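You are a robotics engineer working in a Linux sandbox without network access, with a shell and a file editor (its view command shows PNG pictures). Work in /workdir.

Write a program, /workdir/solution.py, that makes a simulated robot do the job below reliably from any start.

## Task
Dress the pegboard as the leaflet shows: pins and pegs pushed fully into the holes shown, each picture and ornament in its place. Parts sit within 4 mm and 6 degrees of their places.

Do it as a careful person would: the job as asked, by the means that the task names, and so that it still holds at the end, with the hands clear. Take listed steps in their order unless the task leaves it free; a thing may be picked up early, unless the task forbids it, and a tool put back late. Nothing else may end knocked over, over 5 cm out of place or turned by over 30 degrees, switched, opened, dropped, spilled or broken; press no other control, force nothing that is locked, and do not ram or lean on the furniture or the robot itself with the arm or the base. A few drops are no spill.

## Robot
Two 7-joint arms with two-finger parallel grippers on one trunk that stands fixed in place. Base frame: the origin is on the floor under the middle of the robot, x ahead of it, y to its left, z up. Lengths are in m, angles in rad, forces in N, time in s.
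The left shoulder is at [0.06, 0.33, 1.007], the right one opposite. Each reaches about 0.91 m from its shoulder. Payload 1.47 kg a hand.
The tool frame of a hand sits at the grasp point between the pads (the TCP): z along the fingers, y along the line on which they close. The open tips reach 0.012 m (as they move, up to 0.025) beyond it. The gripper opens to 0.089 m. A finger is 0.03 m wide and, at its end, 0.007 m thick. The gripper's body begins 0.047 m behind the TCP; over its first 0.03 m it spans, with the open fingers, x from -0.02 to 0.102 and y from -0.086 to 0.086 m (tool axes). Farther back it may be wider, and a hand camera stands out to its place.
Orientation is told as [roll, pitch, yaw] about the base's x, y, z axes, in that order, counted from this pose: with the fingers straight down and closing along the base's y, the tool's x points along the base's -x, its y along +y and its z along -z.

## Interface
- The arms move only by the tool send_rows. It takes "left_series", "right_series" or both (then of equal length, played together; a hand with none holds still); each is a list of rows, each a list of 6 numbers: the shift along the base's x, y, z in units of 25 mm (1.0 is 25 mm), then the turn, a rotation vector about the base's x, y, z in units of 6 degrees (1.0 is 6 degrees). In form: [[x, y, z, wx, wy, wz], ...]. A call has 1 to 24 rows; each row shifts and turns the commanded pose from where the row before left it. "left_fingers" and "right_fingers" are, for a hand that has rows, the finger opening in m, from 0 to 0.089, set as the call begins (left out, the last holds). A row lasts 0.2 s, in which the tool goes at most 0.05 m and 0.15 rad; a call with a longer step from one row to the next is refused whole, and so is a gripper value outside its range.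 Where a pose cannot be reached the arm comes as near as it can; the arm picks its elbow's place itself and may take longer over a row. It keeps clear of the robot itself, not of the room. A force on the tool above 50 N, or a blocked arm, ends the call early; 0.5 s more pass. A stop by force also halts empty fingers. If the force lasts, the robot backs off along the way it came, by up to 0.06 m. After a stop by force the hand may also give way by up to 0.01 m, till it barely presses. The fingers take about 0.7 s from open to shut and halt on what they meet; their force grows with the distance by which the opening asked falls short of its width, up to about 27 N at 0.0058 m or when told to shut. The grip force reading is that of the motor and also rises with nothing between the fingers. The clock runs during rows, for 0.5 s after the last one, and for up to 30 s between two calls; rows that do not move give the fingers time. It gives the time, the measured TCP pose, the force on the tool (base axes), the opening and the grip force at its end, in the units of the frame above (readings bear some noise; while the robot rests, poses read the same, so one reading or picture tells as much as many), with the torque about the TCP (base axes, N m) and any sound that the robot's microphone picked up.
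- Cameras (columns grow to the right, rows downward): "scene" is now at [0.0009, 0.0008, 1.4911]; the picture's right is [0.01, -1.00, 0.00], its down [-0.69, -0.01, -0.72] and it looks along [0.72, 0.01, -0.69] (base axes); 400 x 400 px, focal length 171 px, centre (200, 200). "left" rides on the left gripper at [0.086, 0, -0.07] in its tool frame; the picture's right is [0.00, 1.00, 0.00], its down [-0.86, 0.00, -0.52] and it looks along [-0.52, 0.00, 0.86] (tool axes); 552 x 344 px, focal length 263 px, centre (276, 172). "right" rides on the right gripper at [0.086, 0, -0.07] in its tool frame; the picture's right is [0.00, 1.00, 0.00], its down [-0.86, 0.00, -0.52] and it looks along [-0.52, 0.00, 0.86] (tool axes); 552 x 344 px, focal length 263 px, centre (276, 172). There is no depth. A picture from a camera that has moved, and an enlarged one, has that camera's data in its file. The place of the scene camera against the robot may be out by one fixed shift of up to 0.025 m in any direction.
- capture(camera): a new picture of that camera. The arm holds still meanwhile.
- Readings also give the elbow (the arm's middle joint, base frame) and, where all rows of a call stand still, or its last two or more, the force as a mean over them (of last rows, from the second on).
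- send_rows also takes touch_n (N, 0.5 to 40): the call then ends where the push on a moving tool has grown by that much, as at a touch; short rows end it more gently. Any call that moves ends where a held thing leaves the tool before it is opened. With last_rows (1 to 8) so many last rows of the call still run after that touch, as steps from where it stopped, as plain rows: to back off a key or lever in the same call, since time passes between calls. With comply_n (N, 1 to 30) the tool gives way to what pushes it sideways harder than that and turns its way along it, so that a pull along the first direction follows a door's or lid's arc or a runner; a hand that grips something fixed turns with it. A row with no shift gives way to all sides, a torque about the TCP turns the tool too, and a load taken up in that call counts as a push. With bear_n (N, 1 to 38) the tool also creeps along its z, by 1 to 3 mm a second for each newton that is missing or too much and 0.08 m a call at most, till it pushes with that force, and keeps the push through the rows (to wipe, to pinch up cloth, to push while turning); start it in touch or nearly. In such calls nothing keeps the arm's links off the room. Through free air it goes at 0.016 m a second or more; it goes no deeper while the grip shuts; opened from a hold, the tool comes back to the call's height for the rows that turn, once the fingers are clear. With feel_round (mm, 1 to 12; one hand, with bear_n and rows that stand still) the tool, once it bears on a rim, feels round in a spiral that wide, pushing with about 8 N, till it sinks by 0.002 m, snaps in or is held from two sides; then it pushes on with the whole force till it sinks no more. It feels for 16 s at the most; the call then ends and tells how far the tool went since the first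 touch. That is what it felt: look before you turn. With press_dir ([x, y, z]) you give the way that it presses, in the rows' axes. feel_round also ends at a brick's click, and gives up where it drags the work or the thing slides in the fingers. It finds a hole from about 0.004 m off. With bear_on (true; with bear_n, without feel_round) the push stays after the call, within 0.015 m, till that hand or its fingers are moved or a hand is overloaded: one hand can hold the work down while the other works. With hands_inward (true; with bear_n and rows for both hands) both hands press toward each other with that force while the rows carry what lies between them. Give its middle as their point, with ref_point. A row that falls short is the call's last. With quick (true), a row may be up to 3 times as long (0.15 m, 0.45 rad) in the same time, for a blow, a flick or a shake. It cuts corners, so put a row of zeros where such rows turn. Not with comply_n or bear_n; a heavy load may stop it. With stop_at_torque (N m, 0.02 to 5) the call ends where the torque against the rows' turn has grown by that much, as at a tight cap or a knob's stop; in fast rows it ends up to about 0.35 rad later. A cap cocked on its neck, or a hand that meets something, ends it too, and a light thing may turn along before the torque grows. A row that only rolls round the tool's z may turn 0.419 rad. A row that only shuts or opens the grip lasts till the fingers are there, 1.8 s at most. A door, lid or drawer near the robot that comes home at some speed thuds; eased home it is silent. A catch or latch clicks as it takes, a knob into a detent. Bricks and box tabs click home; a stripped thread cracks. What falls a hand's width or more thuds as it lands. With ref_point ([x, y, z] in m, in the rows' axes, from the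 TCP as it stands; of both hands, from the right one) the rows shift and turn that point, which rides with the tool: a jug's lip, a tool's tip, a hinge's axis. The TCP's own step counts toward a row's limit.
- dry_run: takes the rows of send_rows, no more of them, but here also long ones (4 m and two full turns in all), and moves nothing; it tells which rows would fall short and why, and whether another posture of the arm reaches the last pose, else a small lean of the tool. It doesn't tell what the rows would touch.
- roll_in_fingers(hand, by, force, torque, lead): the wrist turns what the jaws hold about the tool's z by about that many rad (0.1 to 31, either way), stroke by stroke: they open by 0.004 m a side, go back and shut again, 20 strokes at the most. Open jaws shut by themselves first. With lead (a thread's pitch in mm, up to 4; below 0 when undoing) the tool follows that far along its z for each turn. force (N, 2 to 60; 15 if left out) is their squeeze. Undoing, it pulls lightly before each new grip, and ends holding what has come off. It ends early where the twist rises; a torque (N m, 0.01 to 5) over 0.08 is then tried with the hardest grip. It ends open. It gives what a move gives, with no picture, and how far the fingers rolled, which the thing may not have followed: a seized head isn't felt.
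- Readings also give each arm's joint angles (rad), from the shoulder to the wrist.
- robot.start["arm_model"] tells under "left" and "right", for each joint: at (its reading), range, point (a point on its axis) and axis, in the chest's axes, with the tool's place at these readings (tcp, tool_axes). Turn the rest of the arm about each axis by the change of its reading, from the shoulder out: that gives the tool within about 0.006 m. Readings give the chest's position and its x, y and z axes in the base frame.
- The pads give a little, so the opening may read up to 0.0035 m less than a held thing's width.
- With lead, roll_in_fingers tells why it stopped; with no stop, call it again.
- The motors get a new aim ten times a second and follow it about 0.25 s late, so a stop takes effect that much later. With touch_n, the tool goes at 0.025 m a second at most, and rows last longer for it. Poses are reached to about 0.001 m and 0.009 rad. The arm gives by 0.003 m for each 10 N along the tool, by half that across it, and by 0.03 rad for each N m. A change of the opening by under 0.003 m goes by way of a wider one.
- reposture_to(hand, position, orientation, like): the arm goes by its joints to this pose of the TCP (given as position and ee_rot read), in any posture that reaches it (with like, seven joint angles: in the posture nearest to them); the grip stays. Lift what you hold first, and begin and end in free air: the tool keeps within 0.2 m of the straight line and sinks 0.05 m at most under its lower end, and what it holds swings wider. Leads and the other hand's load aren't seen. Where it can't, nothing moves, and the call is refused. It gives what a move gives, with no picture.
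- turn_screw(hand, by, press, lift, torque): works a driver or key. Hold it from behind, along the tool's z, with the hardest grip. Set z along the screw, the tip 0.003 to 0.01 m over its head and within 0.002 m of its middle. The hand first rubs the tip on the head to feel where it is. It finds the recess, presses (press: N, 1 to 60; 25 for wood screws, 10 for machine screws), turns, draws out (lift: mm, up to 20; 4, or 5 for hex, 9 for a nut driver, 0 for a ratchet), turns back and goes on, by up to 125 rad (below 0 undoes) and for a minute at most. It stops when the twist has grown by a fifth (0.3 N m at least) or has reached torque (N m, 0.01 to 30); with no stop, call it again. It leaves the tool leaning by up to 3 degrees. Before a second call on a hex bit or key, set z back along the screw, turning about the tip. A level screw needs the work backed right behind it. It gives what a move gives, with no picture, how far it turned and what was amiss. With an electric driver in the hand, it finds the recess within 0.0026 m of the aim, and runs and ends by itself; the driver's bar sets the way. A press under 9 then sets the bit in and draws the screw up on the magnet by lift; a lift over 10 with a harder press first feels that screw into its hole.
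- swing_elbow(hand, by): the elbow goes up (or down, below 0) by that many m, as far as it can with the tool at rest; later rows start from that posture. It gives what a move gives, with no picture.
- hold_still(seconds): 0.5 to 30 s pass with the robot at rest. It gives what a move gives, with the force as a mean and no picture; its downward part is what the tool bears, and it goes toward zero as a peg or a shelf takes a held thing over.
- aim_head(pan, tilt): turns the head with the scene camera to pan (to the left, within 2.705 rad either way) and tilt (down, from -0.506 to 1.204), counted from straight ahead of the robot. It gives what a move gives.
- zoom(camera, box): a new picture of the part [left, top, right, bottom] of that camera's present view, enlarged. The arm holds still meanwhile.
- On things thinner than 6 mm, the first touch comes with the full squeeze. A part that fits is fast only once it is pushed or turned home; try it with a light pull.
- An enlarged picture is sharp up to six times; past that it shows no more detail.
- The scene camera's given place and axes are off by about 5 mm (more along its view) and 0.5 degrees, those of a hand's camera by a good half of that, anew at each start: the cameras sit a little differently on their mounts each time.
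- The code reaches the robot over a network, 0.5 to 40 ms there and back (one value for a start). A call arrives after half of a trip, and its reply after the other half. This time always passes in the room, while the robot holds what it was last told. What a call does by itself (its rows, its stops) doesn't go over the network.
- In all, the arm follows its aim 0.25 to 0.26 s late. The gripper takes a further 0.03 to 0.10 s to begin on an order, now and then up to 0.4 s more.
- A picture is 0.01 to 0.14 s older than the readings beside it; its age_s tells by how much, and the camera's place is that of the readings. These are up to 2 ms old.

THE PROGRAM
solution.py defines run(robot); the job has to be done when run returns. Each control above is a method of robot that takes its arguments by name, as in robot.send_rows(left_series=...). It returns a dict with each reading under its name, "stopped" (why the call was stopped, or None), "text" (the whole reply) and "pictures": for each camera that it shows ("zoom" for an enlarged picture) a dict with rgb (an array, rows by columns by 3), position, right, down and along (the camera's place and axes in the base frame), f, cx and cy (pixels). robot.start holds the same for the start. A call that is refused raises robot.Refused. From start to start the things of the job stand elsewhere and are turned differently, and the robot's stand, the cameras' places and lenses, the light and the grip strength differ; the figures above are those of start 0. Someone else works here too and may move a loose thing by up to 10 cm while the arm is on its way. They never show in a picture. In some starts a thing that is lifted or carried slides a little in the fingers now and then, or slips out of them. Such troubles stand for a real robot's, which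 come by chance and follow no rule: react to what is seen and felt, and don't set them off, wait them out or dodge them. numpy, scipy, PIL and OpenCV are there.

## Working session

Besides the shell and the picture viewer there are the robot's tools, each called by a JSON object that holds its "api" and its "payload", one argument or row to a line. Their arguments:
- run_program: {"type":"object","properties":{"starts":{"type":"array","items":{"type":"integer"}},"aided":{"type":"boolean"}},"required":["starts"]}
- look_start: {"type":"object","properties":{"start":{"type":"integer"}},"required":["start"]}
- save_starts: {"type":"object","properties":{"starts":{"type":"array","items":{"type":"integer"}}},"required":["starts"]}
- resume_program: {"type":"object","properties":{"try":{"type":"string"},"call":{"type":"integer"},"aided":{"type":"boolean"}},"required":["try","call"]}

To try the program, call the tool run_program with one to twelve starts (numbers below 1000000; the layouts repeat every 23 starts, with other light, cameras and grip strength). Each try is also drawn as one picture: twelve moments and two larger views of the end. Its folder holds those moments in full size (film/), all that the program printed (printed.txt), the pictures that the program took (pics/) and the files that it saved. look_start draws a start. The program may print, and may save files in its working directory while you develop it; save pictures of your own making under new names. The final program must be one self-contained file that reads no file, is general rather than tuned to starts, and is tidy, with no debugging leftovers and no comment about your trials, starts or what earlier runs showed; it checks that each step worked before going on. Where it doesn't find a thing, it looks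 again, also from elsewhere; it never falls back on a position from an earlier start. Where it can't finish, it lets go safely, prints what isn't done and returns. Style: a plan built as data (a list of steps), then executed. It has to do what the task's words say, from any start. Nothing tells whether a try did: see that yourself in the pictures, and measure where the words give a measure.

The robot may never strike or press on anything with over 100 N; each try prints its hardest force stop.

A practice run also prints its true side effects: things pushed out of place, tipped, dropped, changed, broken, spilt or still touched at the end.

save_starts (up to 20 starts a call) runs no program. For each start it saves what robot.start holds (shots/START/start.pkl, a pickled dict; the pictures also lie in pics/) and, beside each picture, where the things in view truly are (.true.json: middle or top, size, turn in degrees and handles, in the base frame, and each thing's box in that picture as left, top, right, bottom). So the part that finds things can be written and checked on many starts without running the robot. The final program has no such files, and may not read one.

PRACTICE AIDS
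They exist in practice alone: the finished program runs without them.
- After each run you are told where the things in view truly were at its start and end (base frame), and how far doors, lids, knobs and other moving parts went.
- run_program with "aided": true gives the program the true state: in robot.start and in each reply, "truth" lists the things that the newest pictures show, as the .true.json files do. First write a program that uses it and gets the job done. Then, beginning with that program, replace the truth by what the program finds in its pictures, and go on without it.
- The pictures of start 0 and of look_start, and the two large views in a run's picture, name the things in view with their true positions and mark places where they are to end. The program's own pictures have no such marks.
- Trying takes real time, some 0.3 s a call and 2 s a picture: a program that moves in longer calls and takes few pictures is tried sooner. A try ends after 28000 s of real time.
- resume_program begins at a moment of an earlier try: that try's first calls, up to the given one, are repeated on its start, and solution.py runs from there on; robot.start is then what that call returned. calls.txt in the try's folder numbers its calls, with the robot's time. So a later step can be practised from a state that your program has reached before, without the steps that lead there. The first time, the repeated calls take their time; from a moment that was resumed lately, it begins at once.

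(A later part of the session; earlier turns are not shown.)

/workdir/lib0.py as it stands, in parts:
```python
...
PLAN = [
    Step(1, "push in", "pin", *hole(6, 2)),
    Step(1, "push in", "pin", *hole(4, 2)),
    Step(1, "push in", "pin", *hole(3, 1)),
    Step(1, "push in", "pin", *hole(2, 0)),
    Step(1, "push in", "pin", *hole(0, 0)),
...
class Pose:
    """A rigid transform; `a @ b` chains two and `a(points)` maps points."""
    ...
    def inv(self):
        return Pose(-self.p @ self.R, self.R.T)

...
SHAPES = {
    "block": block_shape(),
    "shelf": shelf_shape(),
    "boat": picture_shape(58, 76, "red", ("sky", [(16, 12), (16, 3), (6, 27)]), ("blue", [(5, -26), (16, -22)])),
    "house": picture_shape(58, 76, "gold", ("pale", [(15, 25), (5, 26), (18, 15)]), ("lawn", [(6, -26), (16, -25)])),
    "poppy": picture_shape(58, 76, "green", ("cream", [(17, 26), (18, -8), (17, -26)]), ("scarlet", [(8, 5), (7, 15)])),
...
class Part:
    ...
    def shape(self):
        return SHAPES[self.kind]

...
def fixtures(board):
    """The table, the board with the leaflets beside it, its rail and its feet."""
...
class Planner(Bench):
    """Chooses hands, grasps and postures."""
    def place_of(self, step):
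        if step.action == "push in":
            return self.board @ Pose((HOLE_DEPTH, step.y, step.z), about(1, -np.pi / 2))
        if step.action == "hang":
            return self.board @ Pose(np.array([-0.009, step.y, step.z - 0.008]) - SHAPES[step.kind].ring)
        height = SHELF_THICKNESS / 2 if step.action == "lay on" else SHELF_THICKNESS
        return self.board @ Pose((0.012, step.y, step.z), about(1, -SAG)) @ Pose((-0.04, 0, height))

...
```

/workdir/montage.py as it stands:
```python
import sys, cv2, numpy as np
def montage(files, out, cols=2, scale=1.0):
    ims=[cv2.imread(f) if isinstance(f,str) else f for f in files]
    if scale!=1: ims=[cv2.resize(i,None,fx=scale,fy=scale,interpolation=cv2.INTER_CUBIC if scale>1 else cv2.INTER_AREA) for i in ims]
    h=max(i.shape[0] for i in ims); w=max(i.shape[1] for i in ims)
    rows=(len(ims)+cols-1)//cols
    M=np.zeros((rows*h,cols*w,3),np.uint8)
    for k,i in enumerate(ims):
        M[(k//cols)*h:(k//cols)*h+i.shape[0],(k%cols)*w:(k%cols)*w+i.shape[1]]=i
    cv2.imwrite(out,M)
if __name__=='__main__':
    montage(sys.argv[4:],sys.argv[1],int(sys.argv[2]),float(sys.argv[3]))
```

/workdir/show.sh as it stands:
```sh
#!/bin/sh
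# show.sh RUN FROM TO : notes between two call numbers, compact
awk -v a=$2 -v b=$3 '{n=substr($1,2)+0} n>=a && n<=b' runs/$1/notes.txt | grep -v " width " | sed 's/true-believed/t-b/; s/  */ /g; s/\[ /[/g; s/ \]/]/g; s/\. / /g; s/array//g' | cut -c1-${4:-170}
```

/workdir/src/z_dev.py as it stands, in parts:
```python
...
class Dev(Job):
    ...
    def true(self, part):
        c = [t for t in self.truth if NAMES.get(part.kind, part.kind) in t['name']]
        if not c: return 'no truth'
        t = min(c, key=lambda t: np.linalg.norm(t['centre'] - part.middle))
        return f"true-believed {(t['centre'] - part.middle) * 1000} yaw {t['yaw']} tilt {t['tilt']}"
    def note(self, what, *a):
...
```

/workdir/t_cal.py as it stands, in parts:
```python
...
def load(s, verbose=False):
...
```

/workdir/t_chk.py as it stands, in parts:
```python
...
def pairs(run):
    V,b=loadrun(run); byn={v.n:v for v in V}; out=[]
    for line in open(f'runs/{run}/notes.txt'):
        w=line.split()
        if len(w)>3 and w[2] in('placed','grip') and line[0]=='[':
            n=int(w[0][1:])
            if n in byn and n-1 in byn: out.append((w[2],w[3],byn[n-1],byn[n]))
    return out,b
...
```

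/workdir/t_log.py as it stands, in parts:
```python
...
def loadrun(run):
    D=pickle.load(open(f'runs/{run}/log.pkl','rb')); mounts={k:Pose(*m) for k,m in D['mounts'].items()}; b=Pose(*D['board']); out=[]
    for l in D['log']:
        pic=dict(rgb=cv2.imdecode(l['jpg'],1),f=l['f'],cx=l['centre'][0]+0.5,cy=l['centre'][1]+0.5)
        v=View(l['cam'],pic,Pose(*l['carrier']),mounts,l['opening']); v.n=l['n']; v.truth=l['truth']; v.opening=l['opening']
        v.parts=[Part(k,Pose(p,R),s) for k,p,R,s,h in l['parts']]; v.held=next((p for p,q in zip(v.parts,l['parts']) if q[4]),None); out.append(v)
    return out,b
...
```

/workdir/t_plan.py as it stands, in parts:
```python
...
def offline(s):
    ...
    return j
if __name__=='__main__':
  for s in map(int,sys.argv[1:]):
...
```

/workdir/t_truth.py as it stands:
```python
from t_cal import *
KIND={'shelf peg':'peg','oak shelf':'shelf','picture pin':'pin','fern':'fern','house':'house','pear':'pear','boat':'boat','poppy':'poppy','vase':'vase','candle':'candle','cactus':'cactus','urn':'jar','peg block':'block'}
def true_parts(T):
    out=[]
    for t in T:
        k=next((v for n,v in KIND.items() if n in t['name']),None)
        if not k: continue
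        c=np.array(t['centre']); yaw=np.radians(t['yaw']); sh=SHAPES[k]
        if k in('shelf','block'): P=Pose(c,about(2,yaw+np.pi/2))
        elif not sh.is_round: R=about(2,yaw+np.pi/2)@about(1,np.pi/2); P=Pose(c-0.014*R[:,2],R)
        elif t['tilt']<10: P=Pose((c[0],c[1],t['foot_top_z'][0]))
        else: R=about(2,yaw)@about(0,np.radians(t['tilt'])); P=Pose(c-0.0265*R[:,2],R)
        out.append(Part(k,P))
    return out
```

{"api": "run_program", "payload": {
  "starts": [0,4,5,7,8,10],
  "aided": true
}}

```text
start 0: the program ran to its end; ended at 1970 s after 1400 calls; force stops 0; side effects: none; picture: runs/021_start0/film.png
truly, at the start (base frame, m): black shelf peg middle [0.59, -0.195, 0.794], turned -87.0 degrees; black shelf peg middle [0.592, -0.243, 0.794], turned -87.0 degrees; black shelf peg middle [0.595, -0.291, 0.794], turned -87.0 degrees; black shelf peg middle [0.597, -0.339, 0.794], turned -87.0 degrees; little oak shelf middle [0.563, -0.031, 0.749], turned -97.0 degrees; little oak shelf middle [0.665, -0.034, 0.749], turned -88.0 degrees; brass picture pin middle [0.725, -0.064, 0.766], turned -101.0 degrees; black-framed fern miniature middle [0.607, 0.362, 0.748], turned -106.0 degrees; brass picture pin middle [0.74, -0.128, 0.766], turned -72.0 degrees; gold-framed house miniature middle [0.596, 0.196, 0.748], turned -88.0 degrees; brass picture pin middle [0.554, -0.365, 0.778], turned 132.0 degrees; white-framed pear miniature middle [0.584, 0.117, 0.748], turned -90.0 degrees; brass picture pin middle [0.649, -0.288, 0.766], turned 159.0 degrees; red-framed boat miniature middle [0.583, 0.48, 0.748], turned -89.0 degrees; brass picture pin middle [0.563, -0.461, 0.766], turned -142.0 degrees; green-framed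 poppy miniature middle [0.601, 0.275, 0.748], turned -90.0 degrees
truly, at the end (base frame, m): black shelf peg middle [0.785, -0.165, 0.974], turned 78.0 degrees; black shelf peg middle [0.785, 0.095, 0.834], turned -89.0 degrees; black shelf peg middle [0.785, 0.225, 0.834], turned 89.0 degrees; black shelf peg middle [0.785, -0.035, 0.974], turned 93.0 degrees; little oak shelf middle [0.776, 0.159, 0.842], turned -90.0 degrees; little oak shelf middle [0.777, -0.099, 0.982], turned -90.0 degrees; brass picture pin middle [0.8, 0.095, 1.044], turned -103.0 degrees; black-framed fern miniature middle [0.607, 0.362, 0.748], turned -105.0 degrees; brass picture pin middle [0.596, 0.327, 0.748], turned 84.0 degrees; gold-framed house miniature middle [0.797, 0.094, 1.0], turned -90.0 degrees; brass picture pin middle [0.8, -0.035, 0.904], turned -88.0 degrees; white-framed pear miniature middle [0.797, 0.03, 0.943], turned -90.0 degrees; brass picture pin middle [0.8, 0.03, 0.974], turned -92.0 degrees; red-framed boat miniature middle [0.795, -0.036, 0.86], turned -89.0 degrees; brass picture pin middle [0.8, -0.165, 0.904], turned 94.0 degrees; green-framed poppy miniature middle [0.796, -0.164, 0.86], turned -90.0 degrees
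SETBACK the pin slipped out of the fingers
SETBACK the pin does not go into its place
SETBACK the pin slipped out of the fingers
SETBACK the left arm was stopped: stopped (left hand): the held thing left the tool; the commanded pose is now the measured one
SETBACK no way to take a pin to its place
SETBACK no way to take a pin to its place
SETBACK no way to take a pin to its place
SETBACK no way to take a pin to its place
SETBACK no way to take a pin to its place
SETBACK no way to take a pin to its place
SETBACK no way to take a pin to its place
SETBACK no way to take a pin to its place
SETBACK no way to take a pin to its place
SETBACK no way to take a pin to its place
SETBACK no way to take a pin to its place
SETBACK no way to take a pin to its place
SETBACK no way to take a pin to its place
SETBACK no way to take a pin to its place
not done: ['pin', 'fern']

start 4: the program ran to its end; ended at 1287 s after 917 calls; force stops 0; side effects: none; picture: runs/021_start4/film.png
truly, at the start (base frame, m): black shelf peg middle [0.632, -0.306, 0.794], turned -88.0 degrees; black shelf peg middle [0.634, -0.354, 0.794], turned -88.0 degrees; black shelf peg middle [0.636, -0.402, 0.794], turned -88.0 degrees; black shelf peg middle [0.638, -0.45, 0.794], turned -88.0 degrees; little oak shelf middle [0.589, -0.13, 0.749], turned -90.0 degrees; little oak shelf middle [0.667, -0.129, 0.749], turned -91.0 degrees; brass picture pin middle [0.659, -0.007, 0.766], turned 176.0 degrees; black-framed fern miniature middle [0.627, 0.268, 0.748], turned -89.0 degrees; brass picture pin middle [0.691, -0.431, 0.766], turned 46.0 degrees; gold-framed house miniature middle [0.592, 0.086, 0.748], turned -102.0 degrees; brass picture pin middle [0.757, -0.198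, 0.766], turned 43.0 degrees; white-framed pear miniature middle [0.705, 0.047, 0.748], turned -86.0 degrees; brass picture pin middle [0.604, -0.533, 0.766], turned 39.0 degrees; red-framed boat miniature middle [0.582, 0.343, 0.748], turned -89.0 degrees; brass picture pin middle [0.704, -0.317, 0.766], turned -11.0 degrees; green-framed poppy miniature middle [0.614, 0.179, 0.748], turned -80.0 degrees
truly, at the end (base frame, m): black shelf peg middle [0.785, -0.265, 0.974], turned 93.0 degrees; black shelf peg middle [0.785, -0.135, 0.974], turned 89.0 degrees; black shelf peg middle [0.785, -0.005, 0.834], turned 90.0 degrees; black shelf peg middle [0.785, 0.125, 0.834], turned 96.0 degrees; little oak shelf middle [0.776, -0.201, 0.982], turned 90.0 degrees; little oak shelf middle [0.777, 0.06, 0.842], turned -90.0 degrees; brass picture pin middle [0.8, -0.005, 1.044], turned -90.0 degrees; black-framed fern miniature middle [0.797, 0.126, 1.0], turned -90.0 degrees; brass picture pin middle [0.8, -0.07, 0.975], turned -27.0 degrees; gold-framed house miniature middle [0.796, -0.006, 1.0], turned -90.0 degrees; brass picture pin middle [0.8, 0.125, 1.044], turned 88.0 degrees; white-framed pear miniature middle [0.796, -0.07, 0.943], turned -90.0 degrees; brass picture pin middle [0.8, -0.265, 0.904], turned -91.0 degrees; red-framed boat miniature middle [0.797, -0.134, 0.86], turned -90.0 degrees; brass picture pin middle [0.8, -0.134, 0.904], turned -80.0 degrees; green-framed poppy miniature middle [0.796, -0.265, 0.86], turned -90.0 degrees
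not done: []

start 5: the program ran to its end; ended at 1646 s after 1189 calls; force stops 0; side effects: none; picture: runs/021_start5/film.png
truly, at the start (base frame, m): black shelf peg middle [0.583, -0.118, 0.794], turned -90.0 degrees; black shelf peg middle [0.583, -0.166, 0.794], turned -90.0 degrees; black shelf peg middle [0.583, -0.214, 0.794], turned -90.0 degrees; black shelf peg middle [0.583, -0.262, 0.794], turned -90.0 degrees; little oak shelf middle [0.568, 0.066, 0.749], turned 93.0 degrees; little oak shelf middle [0.712, 0.165, 0.749], turned 82.0 degrees; brass picture pin middle [0.616, -0.049, 0.766], turned 65.0 degrees; black-framed fern miniature middle [0.647, 0.466, 0.748], turned -91.0 degrees; brass picture pin middle [0.762, -0.232, 0.766], turned 16.0 degrees; gold-framed house miniature middle [0.589, 0.286, 0.748], turned -102.0 degrees; brass picture pin middle [0.656, -0.09, 0.766], turned 76.0 degrees; white-framed pear miniature middle [0.582, 0.201, 0.748], turned -91.0 degrees; brass picture pin middle [0.709, -0.255, 0.766], turned 177.0 degrees; red-framed boat miniature middle [0.599, 0.589, 0.748], turned -80.0 degrees; brass picture pin middle [0.671, -0.003, 0.766], turned -177.0 degrees; green-framed poppy miniature middle [0.58, 0.38, 0.748], turned -97.0 degrees
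truly, at the end (base frame, m): black shelf peg middle [0.785, -0.066, 0.974], turned 52.0 degrees; black shelf peg middle [0.785, 0.194, 0.834], turned 86.0 degrees; black shelf peg middle [0.785, 0.324, 0.834], turned -83.0 degrees; black shelf peg middle [0.785, 0.065, 0.974], turned 99.0 degrees; little oak shelf middle [0.776, 0.259, 0.842], turned 90.0 degrees; little oak shelf middle [0.776, -0.001, 0.982], turned 90.0 degrees; brass picture pin middle [0.8, -0.065, 0.904], turned -90.0 degrees; black-framed fern miniature middle [0.796, 0.326, 1.0], turned -90.0 degrees; brass picture pin middle [0.8, 0.325, 1.044], turned -89.0 degrees; gold-framed house miniature middle [0.797, 0.196, 1.0], turned -90.0 degrees; brass picture pin middle [0.8, 0.13, 0.974], turned 87.0 degrees; white-framed pear miniature middle [0.796, 0.13, 0.943], turned -90.0 degrees; brass picture pin middle [0.8, 0.195, 1.044], turned 77.0 degrees; red-framed boat miniature middle [0.796, 0.065, 0.86], turned -91.0 degrees; brass picture pin middle [0.8, 0.065, 0.904], turned 92.0 degrees; green-framed poppy miniature middle [0.796, -0.065, 0.86], turned -90.0 degrees
SETBACK the shelf slipped out of the fingers
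SETBACK the shelf slipped out of the fingers
SETBACK no clear way for the left arm
not done: []

start 7: the program ran to its end; ended at 1361 s after 978 calls; force stops 0; side effects: none; picture: runs/021_start7/film.png
truly, at the start (base frame, m): black shelf peg middle [0.609, -0.319, 0.794], turned -90.0 degrees; black shelf peg middle [0.609, -0.367, 0.794], turned -90.0 degrees; black shelf peg middle [0.609, -0.415, 0.794], turned -90.0 degrees; black shelf peg middle [0.609, -0.463, 0.794], turned -90.0 degrees; little oak shelf middle [0.588, -0.131, 0.749], turned -93.0 degrees; little oak shelf middle [0.669, -0.132, 0.749], turned -89.0 degrees; brass picture pin middle [0.65, -0.465, 0.766], turned -89.0 degrees; black-framed fern miniature middle [0.579, 0.261, 0.748], turned -95.0 degrees; brass picture pin middle [0.582, -0.514, 0.767], turned -36.0 degrees; gold-framed house miniature middle [0.594, 0.079, 0.748], turned -91.0 degrees; brass picture pin middle [0.518, -0.375, 0.766], turned 127.0 degrees; white-framed pear miniature middle [0.596, 0.003, 0.748], turned -90.0 degrees; brass picture pin middle [0.728, -0.471, 0.766], turned -59.0 degrees; red-framed boat miniature middle [0.652, 0.355, 0.748], turned -96.0 degrees; brass picture pin middle [0.584, -0.258, 0.766], turned -96.0 degrees; green-framed poppy miniature middle [0.706, 0.233, 0.748], turned -94.0 degrees
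truly, at the end (base frame, m): black shelf peg middle [0.785, -0.266, 0.974], turned 97.0 degrees; black shelf peg middle [0.785, -0.135, 0.974], turned 93.0 degrees; black shelf peg middle [0.785, 0.125, 0.834], turned 94.0 degrees; black shelf peg middle [0.785, -0.004, 0.834], turned 90.0 degrees; little oak shelf middle [0.776, -0.201, 0.982], turned 90.0 degrees; little oak shelf middle [0.777, 0.061, 0.842], turned -90.0 degrees; brass picture pin middle [0.8, -0.07, 0.974], turned 90.0 degrees; black-framed fern miniature middle [0.796, 0.125, 1.0], turned -90.0 degrees; brass picture pin middle [0.8, 0.125, 1.044], turned 93.0 degrees; gold-framed house miniature middle [0.796, -0.005, 1.0], turned -90.0 degrees; brass picture pin middle [0.8, -0.265, 0.904], turned -103.0 degrees; white-framed pear miniature middle [0.795, -0.071, 0.943], turned -89.0 degrees; brass picture pin middle [0.8, -0.005, 1.044], turned 90.0 degrees; red-framed boat miniature middle [0.795, -0.136, 0.86], turned -90.0 degrees; brass picture pin middle [0.8, -0.135, 0.904], turned 91.0 degrees; green-framed poppy miniature middle [0.796, -0.266, 0.86], turned -90.0 degrees
SETBACK the poppy slipped out of the fingers
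SETBACK the left arm was stopped: stopped (left hand): the held thing left the tool; the commanded pose is now the measured one
not done: []

start 8: the program ran to its end; ended at 1467 s after 1034 calls; force stops 0; side effects: none; picture: runs/021_start8/film.png
truly, at the start (base frame, m): black shelf peg middle [0.627, -0.29, 0.794], turned -88.0 degrees; black shelf peg middle [0.629, -0.338, 0.794], turned -88.0 degrees; black shelf peg middle [0.631, -0.386, 0.794], turned -88.0 degrees; black shelf peg middle [0.632, -0.434, 0.794], turned -88.0 degrees; little oak shelf middle [0.578, -0.14, 0.749], turned -90.0 degrees; little oak shelf middle [0.689, -0.12, 0.749], turned -90.0 degrees; brass picture pin middle [0.637, -0.555, 0.766], turned 32.0 degrees; black-framed fern miniature middle [0.644, 0.258, 0.748], turned -82.0 degrees; brass picture pin middle [0.753, -0.169, 0.766], turned 26.0 degrees; gold-framed house miniature middle [0.587, 0.08, 0.748], turned -91.0 degrees; brass picture pin middle [0.756, -0.42, 0.766], turned -148.0 degrees; white-framed pear miniature middle [0.579, -0.004, 0.748], turned -86.0 degrees; brass picture pin middle [0.513, -0.186, 0.766], turned 99.0 degrees; red-framed boat miniature middle [0.587, 0.356, 0.748], turned -78.0 degrees; brass picture pin middle [0.601, -0.524, 0.766], turned 148.0 degrees; green-framed poppy miniature middle [0.596, 0.173, 0.748], turned -92.0 degrees
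truly, at the end (base frame, m): black shelf peg middle [0.785, -0.265, 0.974], turned 88.0 degrees; black shelf peg middle [0.785, -0.135, 0.974], turned 90.0 degrees; black shelf peg middle [0.785, 0.125, 0.834], turned 94.0 degrees; black shelf peg middle [0.785, -0.005, 0.834], turned 93.0 degrees; little oak shelf middle [0.776, -0.199, 0.982], turned 90.0 degrees; little oak shelf middle [0.776, 0.059, 0.842], turned -90.0 degrees; brass picture pin middle [0.8, -0.135, 0.904], turned -88.0 degrees; black-framed fern miniature middle [0.797, 0.126, 1.0], turned -90.0 degrees; brass picture pin middle [0.8, -0.005, 1.044], turned 82.0 degrees; gold-framed house miniature middle [0.796, -0.005, 1.0], turned -90.0 degrees; brass picture pin middle [0.8, 0.125, 1.044], turned -102.0 degrees; white-framed pear miniature middle [0.797, -0.069, 0.943], turned -90.0 degrees; brass picture pin middle [0.8, -0.07, 0.974], turned -87.0 degrees; red-framed boat miniature middle [0.796, -0.136, 0.86], turned -91.0 degrees; brass picture pin middle [0.8, -0.265, 0.904], turned 102.0 degrees; green-framed poppy miniature middle [0.796, -0.266, 0.86], turned -90.0 degrees
SETBACK the poppy cannot be fitted as it is held
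not done: []

start 10: the program ran to its end; ended at 1123 s after 816 calls; force stops 0; side effects: none; picture: runs/021_start10/film.png
truly, at the start (base frame, m): black shelf peg middle [0.607, -0.238, 0.794], turned -89.0 degrees; black shelf peg middle [0.608, -0.286, 0.794], turned -89.0 degrees; black shelf peg middle [0.609, -0.334, 0.794], turned -89.0 degrees; black shelf peg middle [0.61, -0.382, 0.794], turned -89.0 degrees; little oak shelf middle [0.577, -0.077, 0.749], turned -89.0 degrees; little oak shelf middle [0.683, -0.035, 0.749], turned -93.0 degrees; brass picture pin middle [0.729, -0.165, 0.772], turned 121.0 degrees; black-framed fern miniature middle [0.619, 0.361, 0.748], turned -92.0 degrees; brass picture pin middle [0.671, -0.242, 0.766], turned 7.0 degrees; gold-framed house miniature middle [0.584, 0.18, 0.748], turned -86.0 degrees; brass picture pin middle [0.713, -0.312, 0.766], turned -20.0 degrees; white-framed pear miniature middle [0.577, 0.089, 0.748], turned -119.0 degrees; brass picture pin middle [0.659, -0.184, 0.766], turned -51.0 degrees; red-framed boat miniature middle [0.69, 0.468, 0.748], turned -89.0 degrees; brass picture pin middle [0.515, -0.432, 0.766], turned 127.0 degrees; green-framed poppy miniature middle [0.601, 0.285, 0.748], turned -89.0 degrees
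truly, at the end (base frame, m): black shelf peg middle [0.785, -0.035, 0.974], turned 105.0 degrees; black shelf peg middle [0.785, 0.095, 0.834], turned -87.0 degrees; black shelf peg middle [0.785, 0.225, 0.834], turned 86.0 degrees; black shelf peg middle [0.785, -0.165, 0.974], turned 102.0 degrees; little oak shelf middle [0.777, 0.16, 0.842], turned -90.0 degrees; little oak shelf middle [0.776, -0.1, 0.982], turned -90.0 degrees; brass picture pin middle [0.8, 0.225, 1.044], turned -94.0 degrees; black-framed fern miniature middle [0.797, 0.226, 1.0], turned -90.0 degrees; brass picture pin middle [0.8, 0.03, 0.974], turned 90.0 degrees; gold-framed house miniature middle [0.797, 0.094, 1.0], turned -90.0 degrees; brass picture pin middle [0.8, 0.095, 1.045], turned 90.0 degrees; white-framed pear miniature middle [0.797, 0.03, 0.943], turned -90.0 degrees; brass picture pin middle [0.8, -0.035, 0.904], turned 92.0 degrees; red-framed boat miniature middle [0.796, -0.036, 0.86], turned -90.0 degrees; brass picture pin middle [0.8, -0.165, 0.904], turned -92.0 degrees; green-framed poppy miniature middle [0.796, -0.164, 0.86], turned -90.0 degrees
not done: []
```

```bash
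cd /workdir && cat > odd.py <<'E'
"""Only the odd lines of runs' notes, and the final true offsets."""
import sys,re,pickle,glob,numpy as np
from lib0 import *
NAMES = {'peg': 'shelf peg', 'shelf': 'oak shelf', 'pin': 'picture pin', 'jar': 'urn'}
def vecs(l): return [np.array(x.split(),float) for x in re.findall(r'\[([-\d\. e+]+)\]',l[l.index(']')+1:])]
def short(l): return re.sub(r' +',' ',l.replace('true-believed','t-b')).replace('[ ','[').replace(' ]',']').replace('. ',' ').strip()[:150]
for run in sorted(sum([glob.glob(f'runs/{a}*') for a in sys.argv[1:]],[])):
    print('==',run); last=None; fits=0; kind=''
    for l in open(run+'/notes.txt'):
        w=l.split()
        if l[0]!='[' or len(w)<3: continue
        v=vecs(l); what=w[2]; odd=False
        if what in('PLAN','SHIFT','BACK','DRAG'): fits=0; kind=w[3]
        if what in('SETBACK','SHIFT','DRAG','BACK','stop','sound','pressed','Traceback','AGAIN'): odd=True; l=l.split('|')[0] if what!='stop' else l[:90]
        elif what=='SURVEY': odd='{}' not in l
        elif what=='fit': fits+=1; odd=fits>1; l=l.split('|')[0]
        elif what=='grip': sh=float(re.search(r'\] ([\d.]+) (true|no)',l)[1]); odd=sh<0.5 or abs(v[0]).max()>3 or (len(v)>2 and abs(v[2]).max()>2)
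        elif what in('pick','placed'): sh=float(re.search(r'share ([\d.]+)',l)[1]); odd=sh<0.5 or abs(v[0]).max()>2.6 or (len(v)>1 and abs(v[1]).max()>2.2)
        elif what=='held': odd=float(w[3])<48
        elif what=='entered': odd=v[0][0]<-17
        elif what=='pushed': odd=v[0][0]<-2.5
        if odd:
            s=short(l); key=s.split('] ',1)[1]
            if key!=last: print(s, kind if what in('grip','held','entered','pushed') else '')
            last=key
    try:
        D=pickle.load(open(run+'/log.pkl','rb')); b=Pose(*D['board']); T=D['log'][-1]['truth']; j=Planner.__new__(Planner); j.board=b; res=[]
        for s in PLAN:
            m=j.place_of(s)(SHAPES[s.kind].middle); c=[np.array(t['centre']) for t in T if NAMES.get(s.kind,s.kind) in t['name']]
            if not c: continue
            d=min((x-m for x in c),key=np.linalg.norm)*1000
            if np.linalg.norm(d[:2])>1.8 or abs(d[2])>2.5: res.append(f'{s.kind}{d.round(1)}')
        print('end offsets:',re.sub(' +',' ',' '.join(res)))
    except Exception as e: print(e)
E
python odd.py 021; cat v/q1.txt
```

```text
== runs/021_start0
[203 301s] stop reposture_to stopped (left hand): the held thing left the tool; the comm 
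[203 303s] SETBACK the pin slipped out of the fingers 
[225 331s] SHIFT shelf 0.195 0.0 
[274 447s] pick pin [-0.4 -2.1 0.] share 0.5 t-b [1 2.6 2.8] yaw -97.0 tilt 97 
[291 474s] grip [-1.9 0 -0.4] [-0 3 -0.] 0.43 t-b [0.2 1.2 1.8] yaw 4.0 tilt 95 pin
[293 474s] grip [-1.6 0 -0.9] [-0 4.5 -0.] 0.48 t-b [0.2 0.8 1.3] yaw 4.0 tilt 95 pin
[308 504s] grip [1.1 0 -2.3] [0 -3.3 0.] 0.44 t-b [0.4 1.5 -1.8] yaw -91.0 tilt 90 pin
[310 504s] grip [-15.1 -0 -6.3] [-0 -78.7 -0.] 0.49 t-b [8.4 -8.9 8.5] yaw -91.0 tilt 90 pin
[314 518s] fit pin 0.195 0.0 
[318 523s] grip [-2.3 -0 2.4] [0 -1.1 -0.] 0.38 t-b [-14.1 -9.3 3.7] yaw -24.0 tilt 68 pin
[320 523s] grip [14.4 -0 5.9] [0 79.4 -0.] 0.52 t-b [-0.7 0.4 -0.5] yaw -24.0 tilt 68 pin
[324 537s] fit pin 0.195 0.0 
[328 542s] grip [-3.3 -0 3.7] [-0 2.2 -0.] 0.38 t-b [-2.5 -3.2 2.4] yaw -94.0 tilt 91 pin
[330 542s] grip [-21.9 -0 2.3] [-0 -82.5 -0.] 0.49 t-b [3.8 -15.7 14.8] yaw -94.0 tilt 91 pin
[335 557s] fit pin 0.195 0.0 
[339 562s] grip [-1 0 -1.1] [-0 -0.6 0.] 0.35 t-b [-21.7 -7.3 3.] yaw -27.0 tilt 68 pin
[341 562s] grip [21.8 -0 -2.] [0 82.5 -0.] 0.54 t-b [-0.4 0.1 -0.4] yaw -27.0 tilt 68 pin
[345 576s] fit pin 0.195 0.0 
[349 582s] grip [-0.2 -0 -1.2] [-0 -5.1 0.] 0.47 t-b [-0.4 0.5 -1.4] yaw -94.0 tilt 93 pin
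[355 590s] entered off [-20.3 0.5 0.1] F [-0.9 0.8 0.7] w 11.3 pin
[358 594s] fit pin 0.195 0.0 
[361 595s] grip [-0 0 0.] [0 0.2 -0.] 0.46 t-b [-0.2 -0.1 -1.1] yaw -89.0 tilt 88 pin
[363 595s] grip [-0.1 -0 0.1] [0 0 -0.] 0.49 t-b [-0.2 -0.1 -1.] yaw -89.0 tilt 88 pin
[367 603s] entered off [-20.1 0.4 -0.] F [-0.8 -0.5 -0.9] w 11.3 pin
[370 606s] fit pin 0.195 0.0 
[373 607s] grip [-0.1 0 0.2] [0 0.2 -0.] 0.46 t-b [-0.2 0.2 -0.5] yaw -89.0 tilt 89 pin
[375 607s] grip [-0.3 -0 0.3] [0 0.1 0.] 0.49 t-b [-0.3 0.1 -0.3] yaw -89.0 tilt 89 pin
[378 614s] entered off [-22.1 -1.2 -0.] F [-1 -0.6 -0.8] w 11.3 pin
[380 616s] SETBACK the pin does not go into its place 
[382 620s] stop reposture_to stopped (left hand): the held thing left the tool; the comm 
[382 620s] sound heard: thud, thud 
[382 622s] SETBACK the pin slipped out of the fingers 
[383 622s] stop reposture_to stopped (left hand): the held thing left the tool; the comm 
[383 623s] SETBACK the left arm was stopped: stopped (left hand): the held thing left the tool; the commanded pose is now the measured one 
[405 651s] SETBACK no way to take a pin to its place 
[519 867s] placed pear [3.4 0.2 -1.1] share 0.62 t-b [-2.3 -0.1 1.2] yaw -90.0 tilt 1 
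[541 899s] grip [-5.4 -0 0.3] [-0 0.8 0.] 0.64 t-b [-0 -0.1 0.1] yaw -90.0 tilt 1 house
[543 899s] grip [-5.3 0 0.1] [-0 1 0.] 0.65 t-b [0.1 -0.1 -0.] yaw -90.0 tilt 1 house
[544 906s] fit house 0.065 0.0 
[860 1342s] fit shelf -0.13 -0.07 
[992 1516s] grip [-1.8 -0 1.6] [0 2 -0.] 0.49 t-b [-1.2 -0.5 1.9] yaw 58.0 tilt 3 jar
[1072 1594s] SETBACK no way to take a pin to its place 
end offsets: pin[ -0.6 -130. -1.2] fern[-189.1 137. -251.9]
== runs/021_start10
[505 737s] entered off [-19.8 -0 -0.2] F [-0.4 0.9 -0.3] w 11.4 peg
[508 740s] fit peg 0.195 -0.21 
[618 894s] fit shelf -0.13 -0.07 
[803 1115s] placed cactus [0.4 -0.6 1.] share 0.48 t-b [0 -0.3 -1.1] yaw -23.0 tilt 3 
[805 1115s] placed jar [1.1 -1.1 -3.5] share 0.56 t-b [-0.8 0.2 3.4] yaw 96.0 tilt 3 
[809 1115s] placed peg [0.7 -0.6 1.4] share 0.67 t-b [-0.6 0.7 -2.5] yaw 105.0 tilt 93 
end offsets: 
== runs/021_start4
[347 502s] SHIFT poppy -0.195 -0.14 
[521 770s] entered off [-21 0.8 -0.9] F [-1 0.3 -0.7] w 11.6 peg
[524 773s] fit peg 0.065 -0.21 
[531 780s] entered off [-21 0.3 -0.9] F [-1 0.5 -0.6] w 11.6 peg
[534 784s] fit peg 0.065 -0.21 
[786 1122s] SHIFT jar -0.175 -0.07 
end offsets: 
== runs/021_start5
[143 223s] entered off [-22.2 0.3 -1.9] F [-0.4 -0.5 -1.4] w 13.5 pin
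[146 227s] fit pin 0.0 -0.07 
[153 233s] entered off [-20.4 0.2 0.3] F [0.1 0.4 -0.3] w 13.5 pin
[156 237s] fit pin 0.0 -0.07 
[204 294s] SHIFT pin 0.195 0.0 
[639 965s] stop reposture_to stopped (left hand): the held thing left the tool; the comm 
[639 968s] SETBACK the shelf slipped out of the fingers 
[672 1015s] stop send_rows stopped in row 7 (right hand): the held thing left the tool; 
[672 1017s] SETBACK the shelf slipped out of the fingers 
[860 1285s] SETBACK no clear way for the left arm 
[865 1293s] grip [-2 0 0.5] [0 1.3 0.] 0.53 t-b [-0.3 -0.1 2.2] yaw 23.0 tilt 0 jar
[867 1293s] grip [-2.2 0 0.7] [0 0.9 0.] 0.54 t-b [-0.4 -0.1 2.5] yaw 23.0 tilt 0 jar
[936 1390s] placed shelf [2.1 0.9 -0.8] share 0.65 t-b [-2.8 -1.8 0.8] yaw 90.0 tilt 2 
[962 1406s] placed boat [1.3 -1.6 -4.5] share 0.41 t-b [-1.5 0.7 4.8] yaw -90.0 tilt 1 
[997 1439s] BACK boat -0.065 -0.14 
[1016 1468s] grip [3.9 0 1.4] [0 0.1 -0.] 0.53 t-b [-1.5 -0.4 1.3] yaw -91.0 tilt 1 boat
[1018 1468s] grip [3.8 0 1.1] [0 0.4 -0.] 0.58 t-b [-1.2 -0.4 1.3] yaw -91.0 tilt 1 boat
[1068 1522s] placed poppy [3.8 -5.1 -2.7] share 0.54 t-b [-3 4.1 3.] yaw -90.0 tilt 0 
[1101 1556s] BACK poppy -0.195 -0.14 
end offsets: 
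== runs/021_start7
[116 190s] entered off [-21.9 1.2 -0.7] F [0.4 0.5 -0.7] w 13.6 pin
[119 193s] fit pin -0.065 -0.14 
[157 243s] grip [0.3 -0 -0.8] [-0 3.1 -0.] 0.29 t-b [8.7 0.3 -1.] yaw 89.0 tilt 88 pin
[159 243s] grip [1.5 0 7.2] [0 0.5 0.] 0.74 t-b [0.8 -0.1 0.1] yaw 89.0 tilt 89 pin
[160 246s] fit pin 0.0 -0.07 
[200 297s] entered off [-20.8 1.1 0.6] F [0.2 0.1 -1.7] w 13.8 pin
[203 300s] fit pin 0.065 0.0 
[373 543s] fit boat -0.065 -0.14 
[387 558s] SHIFT poppy -0.195 -0.14 
[404 594s] SETBACK the poppy slipped out of the fingers 
[405 594s] stop reposture_to stopped (left hand): the held thing left the tool; the comm 
[405 595s] SETBACK the left arm was stopped: stopped (left hand): the held thing left the tool; the commanded pose is now the measured one 
[485 722s] entered off [-17.4 0.5 -0.1] F [-0.1 0.1 0.2] w 11.4 peg
[586 862s] entered off [-21.5 -1.5 0.5] F [0.6 0.3 -1.2] w 11.6 peg
[589 866s] fit peg 0.195 -0.21 
[596 873s] entered off [-21.3 0.6 -1.5] F [-1.3 0 -1.1] w 11.6 peg
[599 876s] fit peg 0.195 -0.21 
[717 1041s] fit shelf -0.13 -0.07 
[842 1197s] SHIFT jar -0.175 -0.07 
end offsets: 
== runs/021_start8
[76 137s] grip [9.3 0 6.4] [0 -5.7 0.] 0.66 t-b [-3.5 10.1 3.6] yaw 90.0 tilt 90 pin
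[351 516s] SHIFT poppy -0.195 -0.14 
[418 630s] grip [-2.6 0 -0.9] [0 -4.4 0.] 0.33 t-b [1 0.2 7.5] yaw -89.0 tilt 17 poppy
[420 630s] grip [4.7 0 -0.9] [0 -16.1 0.] 0.59 t-b [-0 0.2 0.3] yaw -89.0 tilt 17 poppy
[420 630s] SETBACK the poppy cannot be fitted as it is held 
[498 765s] pick peg [-2.8 -3.1 0.] share 0.49 t-b [-1 -1.6 -0.2] yaw -83.0 tilt 11 
[514 792s] fit peg -0.195 -0.07 
[551 839s] grip [-2.2 0 2.1] [-0 1.2 0.] 0.63 t-b [-2.6 -1.2 1.] yaw 90.0 tilt 90 peg
[587 890s] entered off [-19.8 -0.9 -0.6] F [0.9 0.8 -0.9] w 11.7 peg
[590 893s] fit peg 0.065 -0.21 
[628 942s] entered off [-21.2 0.8 -0.2] F [-0.6 0 -0.7] w 11.7 peg
[631 945s] fit peg 0.195 -0.21 
[637 951s] entered off [-20.9 -0.8 -1.2] F [-1.4 -0.2 -1.7] w 11.7 peg
[640 954s] fit peg 0.195 -0.21 
[763 1120s] BACK shelf 0.13 -0.21 
[900 1301s] SHIFT jar -0.175 -0.07 
[1017 1458s] placed shelf [-1.9 2.8 0.1] share 0.63 t-b [1.3 -1.9 -0.2] yaw 90.0 tilt 3 
end offsets: 
1 37s {'reposture_to': 157, 'send_rows': 275} 209 0.4 SHIFT:poppy MEET:shelf DRAG:shelf MEET:shelf
```

```bash
cd /workdir && ./show.sh 021_start0 196 312 200 | cut -c1-200; python t_log.py 021_start0 3 0.68 201 274 292 293 309 310 348 349 402
```

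```text
[203 301s] stop reposture_to stopped (left hand): the held thing left the tool; the commanded pose is now the measured one [0.6913, -0.0887, 0.936] [0.2601, -0.5308, 1.1078]
[203 303s] SETBACK the pin slipped out of the fingers
[225 331s] SURVEY missing {}
[225 331s] SHIFT shelf 0.195 0.0 | right cost 0.1+0.4 open 74 z[0 0 -1.] x[-0 1 0.]
[229 362s] pick shelf [0.1 0.5 0.] share 0.82 t-b [0.2 -0.8 -0.2] yaw -88.0 tilt 0
[242 380s] grip [-1.4 0 1.3] [0 0.2 -0.] 0.66 t-b [-0.2 0.8 1.1] yaw -90.0 tilt 0
[269 422s] SURVEY missing {}
[269 422s] PLAN pin 0.195 0.0 | right cost 1.0+1.7 open 30 z[0 -0 -1.] x[1 -0.3 0.]
[274 447s] pick pin [-0.4 -2.1 0.] share 0.5 t-b [1 2.6 2.8] yaw -97.0 tilt 97
[283 460s] meet pin 0.195 0.0 | right cost 0.0+0.3 open 24 z[-0 -0 -1.] x[-0 1 -0.] | left cost 0.1+0.6 open 24 z[0.2 -1 0.1] x[-0.9 -0.3 -0.4]
[291 474s] grip [-1.9 0 -0.4] [-0 3 -0.] 0.43 t-b [0.2 1.2 1.8] yaw 4.0 tilt 95
[293 474s] grip [-1.6 0 -0.9] [-0 4.5 -0.] 0.48 t-b [0.2 0.8 1.3] yaw 4.0 tilt 95
[304 499s] fit pin 0.195 0.0 | left cost 0.0+0.7 open 29 z[1 0.2 -0.2] x[0.3 -0.7 0.7]
[308 504s] grip [1.1 0 -2.3] [0 -3.3 0.] 0.44 t-b [0.4 1.5 -1.8] yaw -91.0 tilt 90
[310 504s] grip [-15.1 -0 -6.3] [-0 -78.7 -0.] 0.49 t-b [8.4 -8.9 8.5] yaw -91.0 tilt 90
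```

View /workdir/v/a.png

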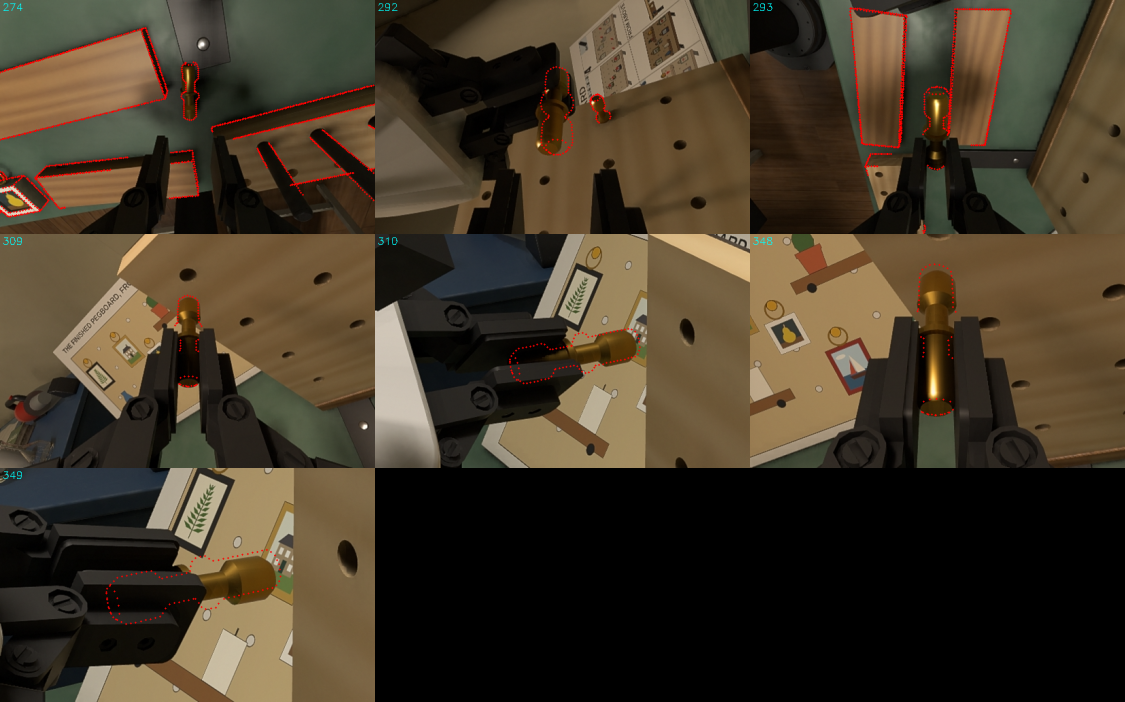

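```bash
cd /workdir && python t_log.py 021_start5 3 0.68 961 962 1067 1068 && mv v/a.png v/b.png; python t_log.py 021_start8 3 0.68 498 75 76 && python -c "
import cv2,numpy as np
a=cv2.imread('v/a.png');b=cv2.imread('v/b.png');w=min(a.shape[1],b.shape[1]);cv2.imwrite('v/a.png',np.vstack([b[:,:w],a[:,:w]]))"; ./show.sh 021_start5 835 866 | cut -c1-160; ./show.sh 021_start8 420 500 | cut -c1-160; ./show.sh 021_start8 74 90
```

```text
[838 1256s] lowered off [-0.2 0.4 1.] F [0.3 -0.2 0.4] w 38.3
[840 1256s] held 59.2
[844 1260s] placed cactus [-0.3 0.6 0.8] share 0.55 t-b [-0.6 -0.5 -0.8] yaw -54.0 tilt 2
[844 1260s] PLAN jar -0.175 -0.07 | left cost 0.0+0.4 open 58 z[0.3 0.8 -0.6] x[0.2 0.5 0.8]
[853 1274s] pick jar [-0.3 -0.5 0.] share 0.53 t-b [0 -0.7 -0.] yaw 91.0 tilt 0
[860 1285s] SETBACK no clear way for the left arm
[865 1293s] grip [-2 0 0.5] [0 1.3 0.] 0.53 t-b [-0.3 -0.1 2.2] yaw 23.0 tilt 0
[420 630s] grip [4.7 0 -0.9] [0 -16.1 0.] 0.59 t-b [-0 0.2 0.3] yaw -89.0 tilt 17
[420 630s] SETBACK the poppy cannot be fitted as it is held
[429 654s] grip [0.5 -0 0.2] [0 -0.7 -0.] 0.57 t-b [0.2 -0.2 0.3] yaw -89.0 tilt 91
[456 690s] SURVEY missing {}
[456 690s] PLAN poppy -0.195 -0.14 | right cost 0.4+0.4 open 76 z[-0.1 -0 -1.] x[1 0 -0.1]
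[460 706s] pick poppy [0.1 0.2 0.] share 0.72 t-b [0.3 0.3 -0.2] yaw -90.0 tilt 90
[474 728s] fit poppy -0.195 -0.14 | right cost 0.0+4.1 open 76 z[1 0 -0.2] x[0.2 -0 1.]
[478 734s] grip [0.2 0 0.5] [-0 0.4 0.] 0.59 t-b [0.1 -0.4 0.1] yaw -90.0 tilt 0
[482 741s] threaded off [1.3 0.6 7.2] F [0.1 0.4 -0.6] w 57.9
[483 743s] lowered off [0.7 -0.2 -0.8] F [0.5 -0.9 -0.5] w 57.9
[485 743s] held 57.6
[489 748s] placed poppy [0.5 -0.7 -0.2] share 0.59 t-b [-0.6 -0.4 0.3] yaw -90.0 tilt 0
[489 748s] PLAN peg -0.195 -0.07 | right cost 0.4+0.3 open 30 z[0.2 0.2 -1.] x[0.7 0.7 0.3]
[498 765s] pick peg [-2.8 -3.1 0.] share 0.49 t-b [-1 -1.6 -0.2] yaw -83.0 tilt 11
[76 137s] grip [9.3 0 6.4] [0 -5.7 0.] 0.66 t-b [-3.5 10.1 3.6] yaw 90.0 tilt 90
[78 137s] grip [-0.1 -0 -0.1] [-0 -0.2 0.] 0.75 t-b [0.4 0.2 -0.4] yaw 90.0 tilt 90
[82 146s] entered off [-13.8 -0.6 -0.3] F [0.5 0.1 -1.1] w 13.5
[83 148s] pushed off [-0.1 -0.5 -0.6] F [-9.9 0 1.8] w 13.5
[85 148s] held 84.8
[90 153s] placed pin [-0.2 -0.6 -0.8] share 0.89 t-b [-0.4 0.5 -0.4] yaw 102.0 tilt 92
[90 153s] PLAN pin -0.065 -0.14 | right cost 0.0+0.4 open 32 z[0 0 -1.] x[-0 1 0.]
```

View /workdir/v/a.png

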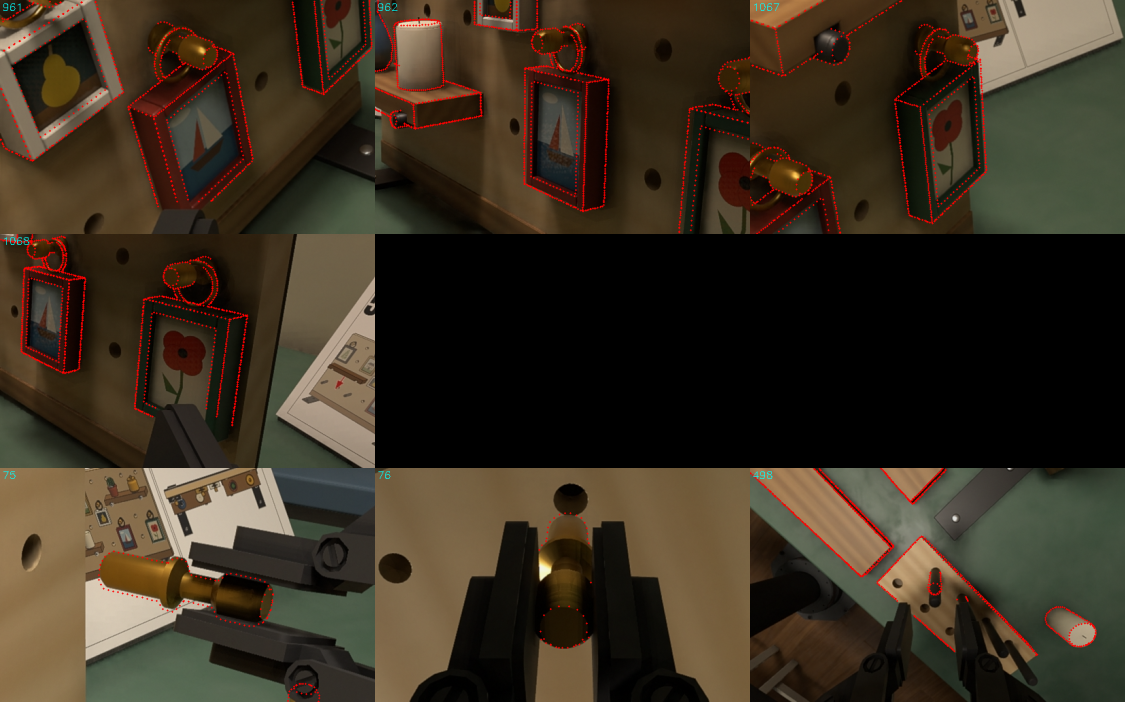

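```bash
cd /workdir && cat > t_top.py <<'E'
"""Top view of believed parts -> image."""
from t_plan import *
def top(j,extra=()):
    im=np.full((330,1150,3),255,np.uint8); px=lambda P:np.rint(np.c_[575-P[:,1]*800,20-P[:,0]*900]).astype(np.int32)
    for pose,half,_ in fixtures(j.board)[0:1]+fixtures(j.board)[2:]:
        c=j.board.inv(pose(np.array([(a,b,0) for a,b in((1,1),(1,-1),(-1,-1),(-1,1))])*half)); cv2.polylines(im,[px(c)],True,(150,150,150))
    for p in list(j.parts)+list(extra):
        for b in p.shape.bodies: cv2.polylines(im,[cv2.convexHull(px(j.board.inv(p.pose(b))))],True,(0,160,0) if p.step else (0,0,200))
        cv2.putText(im,p.kind,tuple(map(int,px(j.board.inv(p.middle)[None])[0])),0,0.35,(0,0,0))
    return im
if __name__=='__main__':
    cv2.imwrite('v/a.png',np.vstack([top(offline(int(s))) for s in sys.argv[1:]]))
E
python t_top.py 3 2
```

```text
(no output)
```

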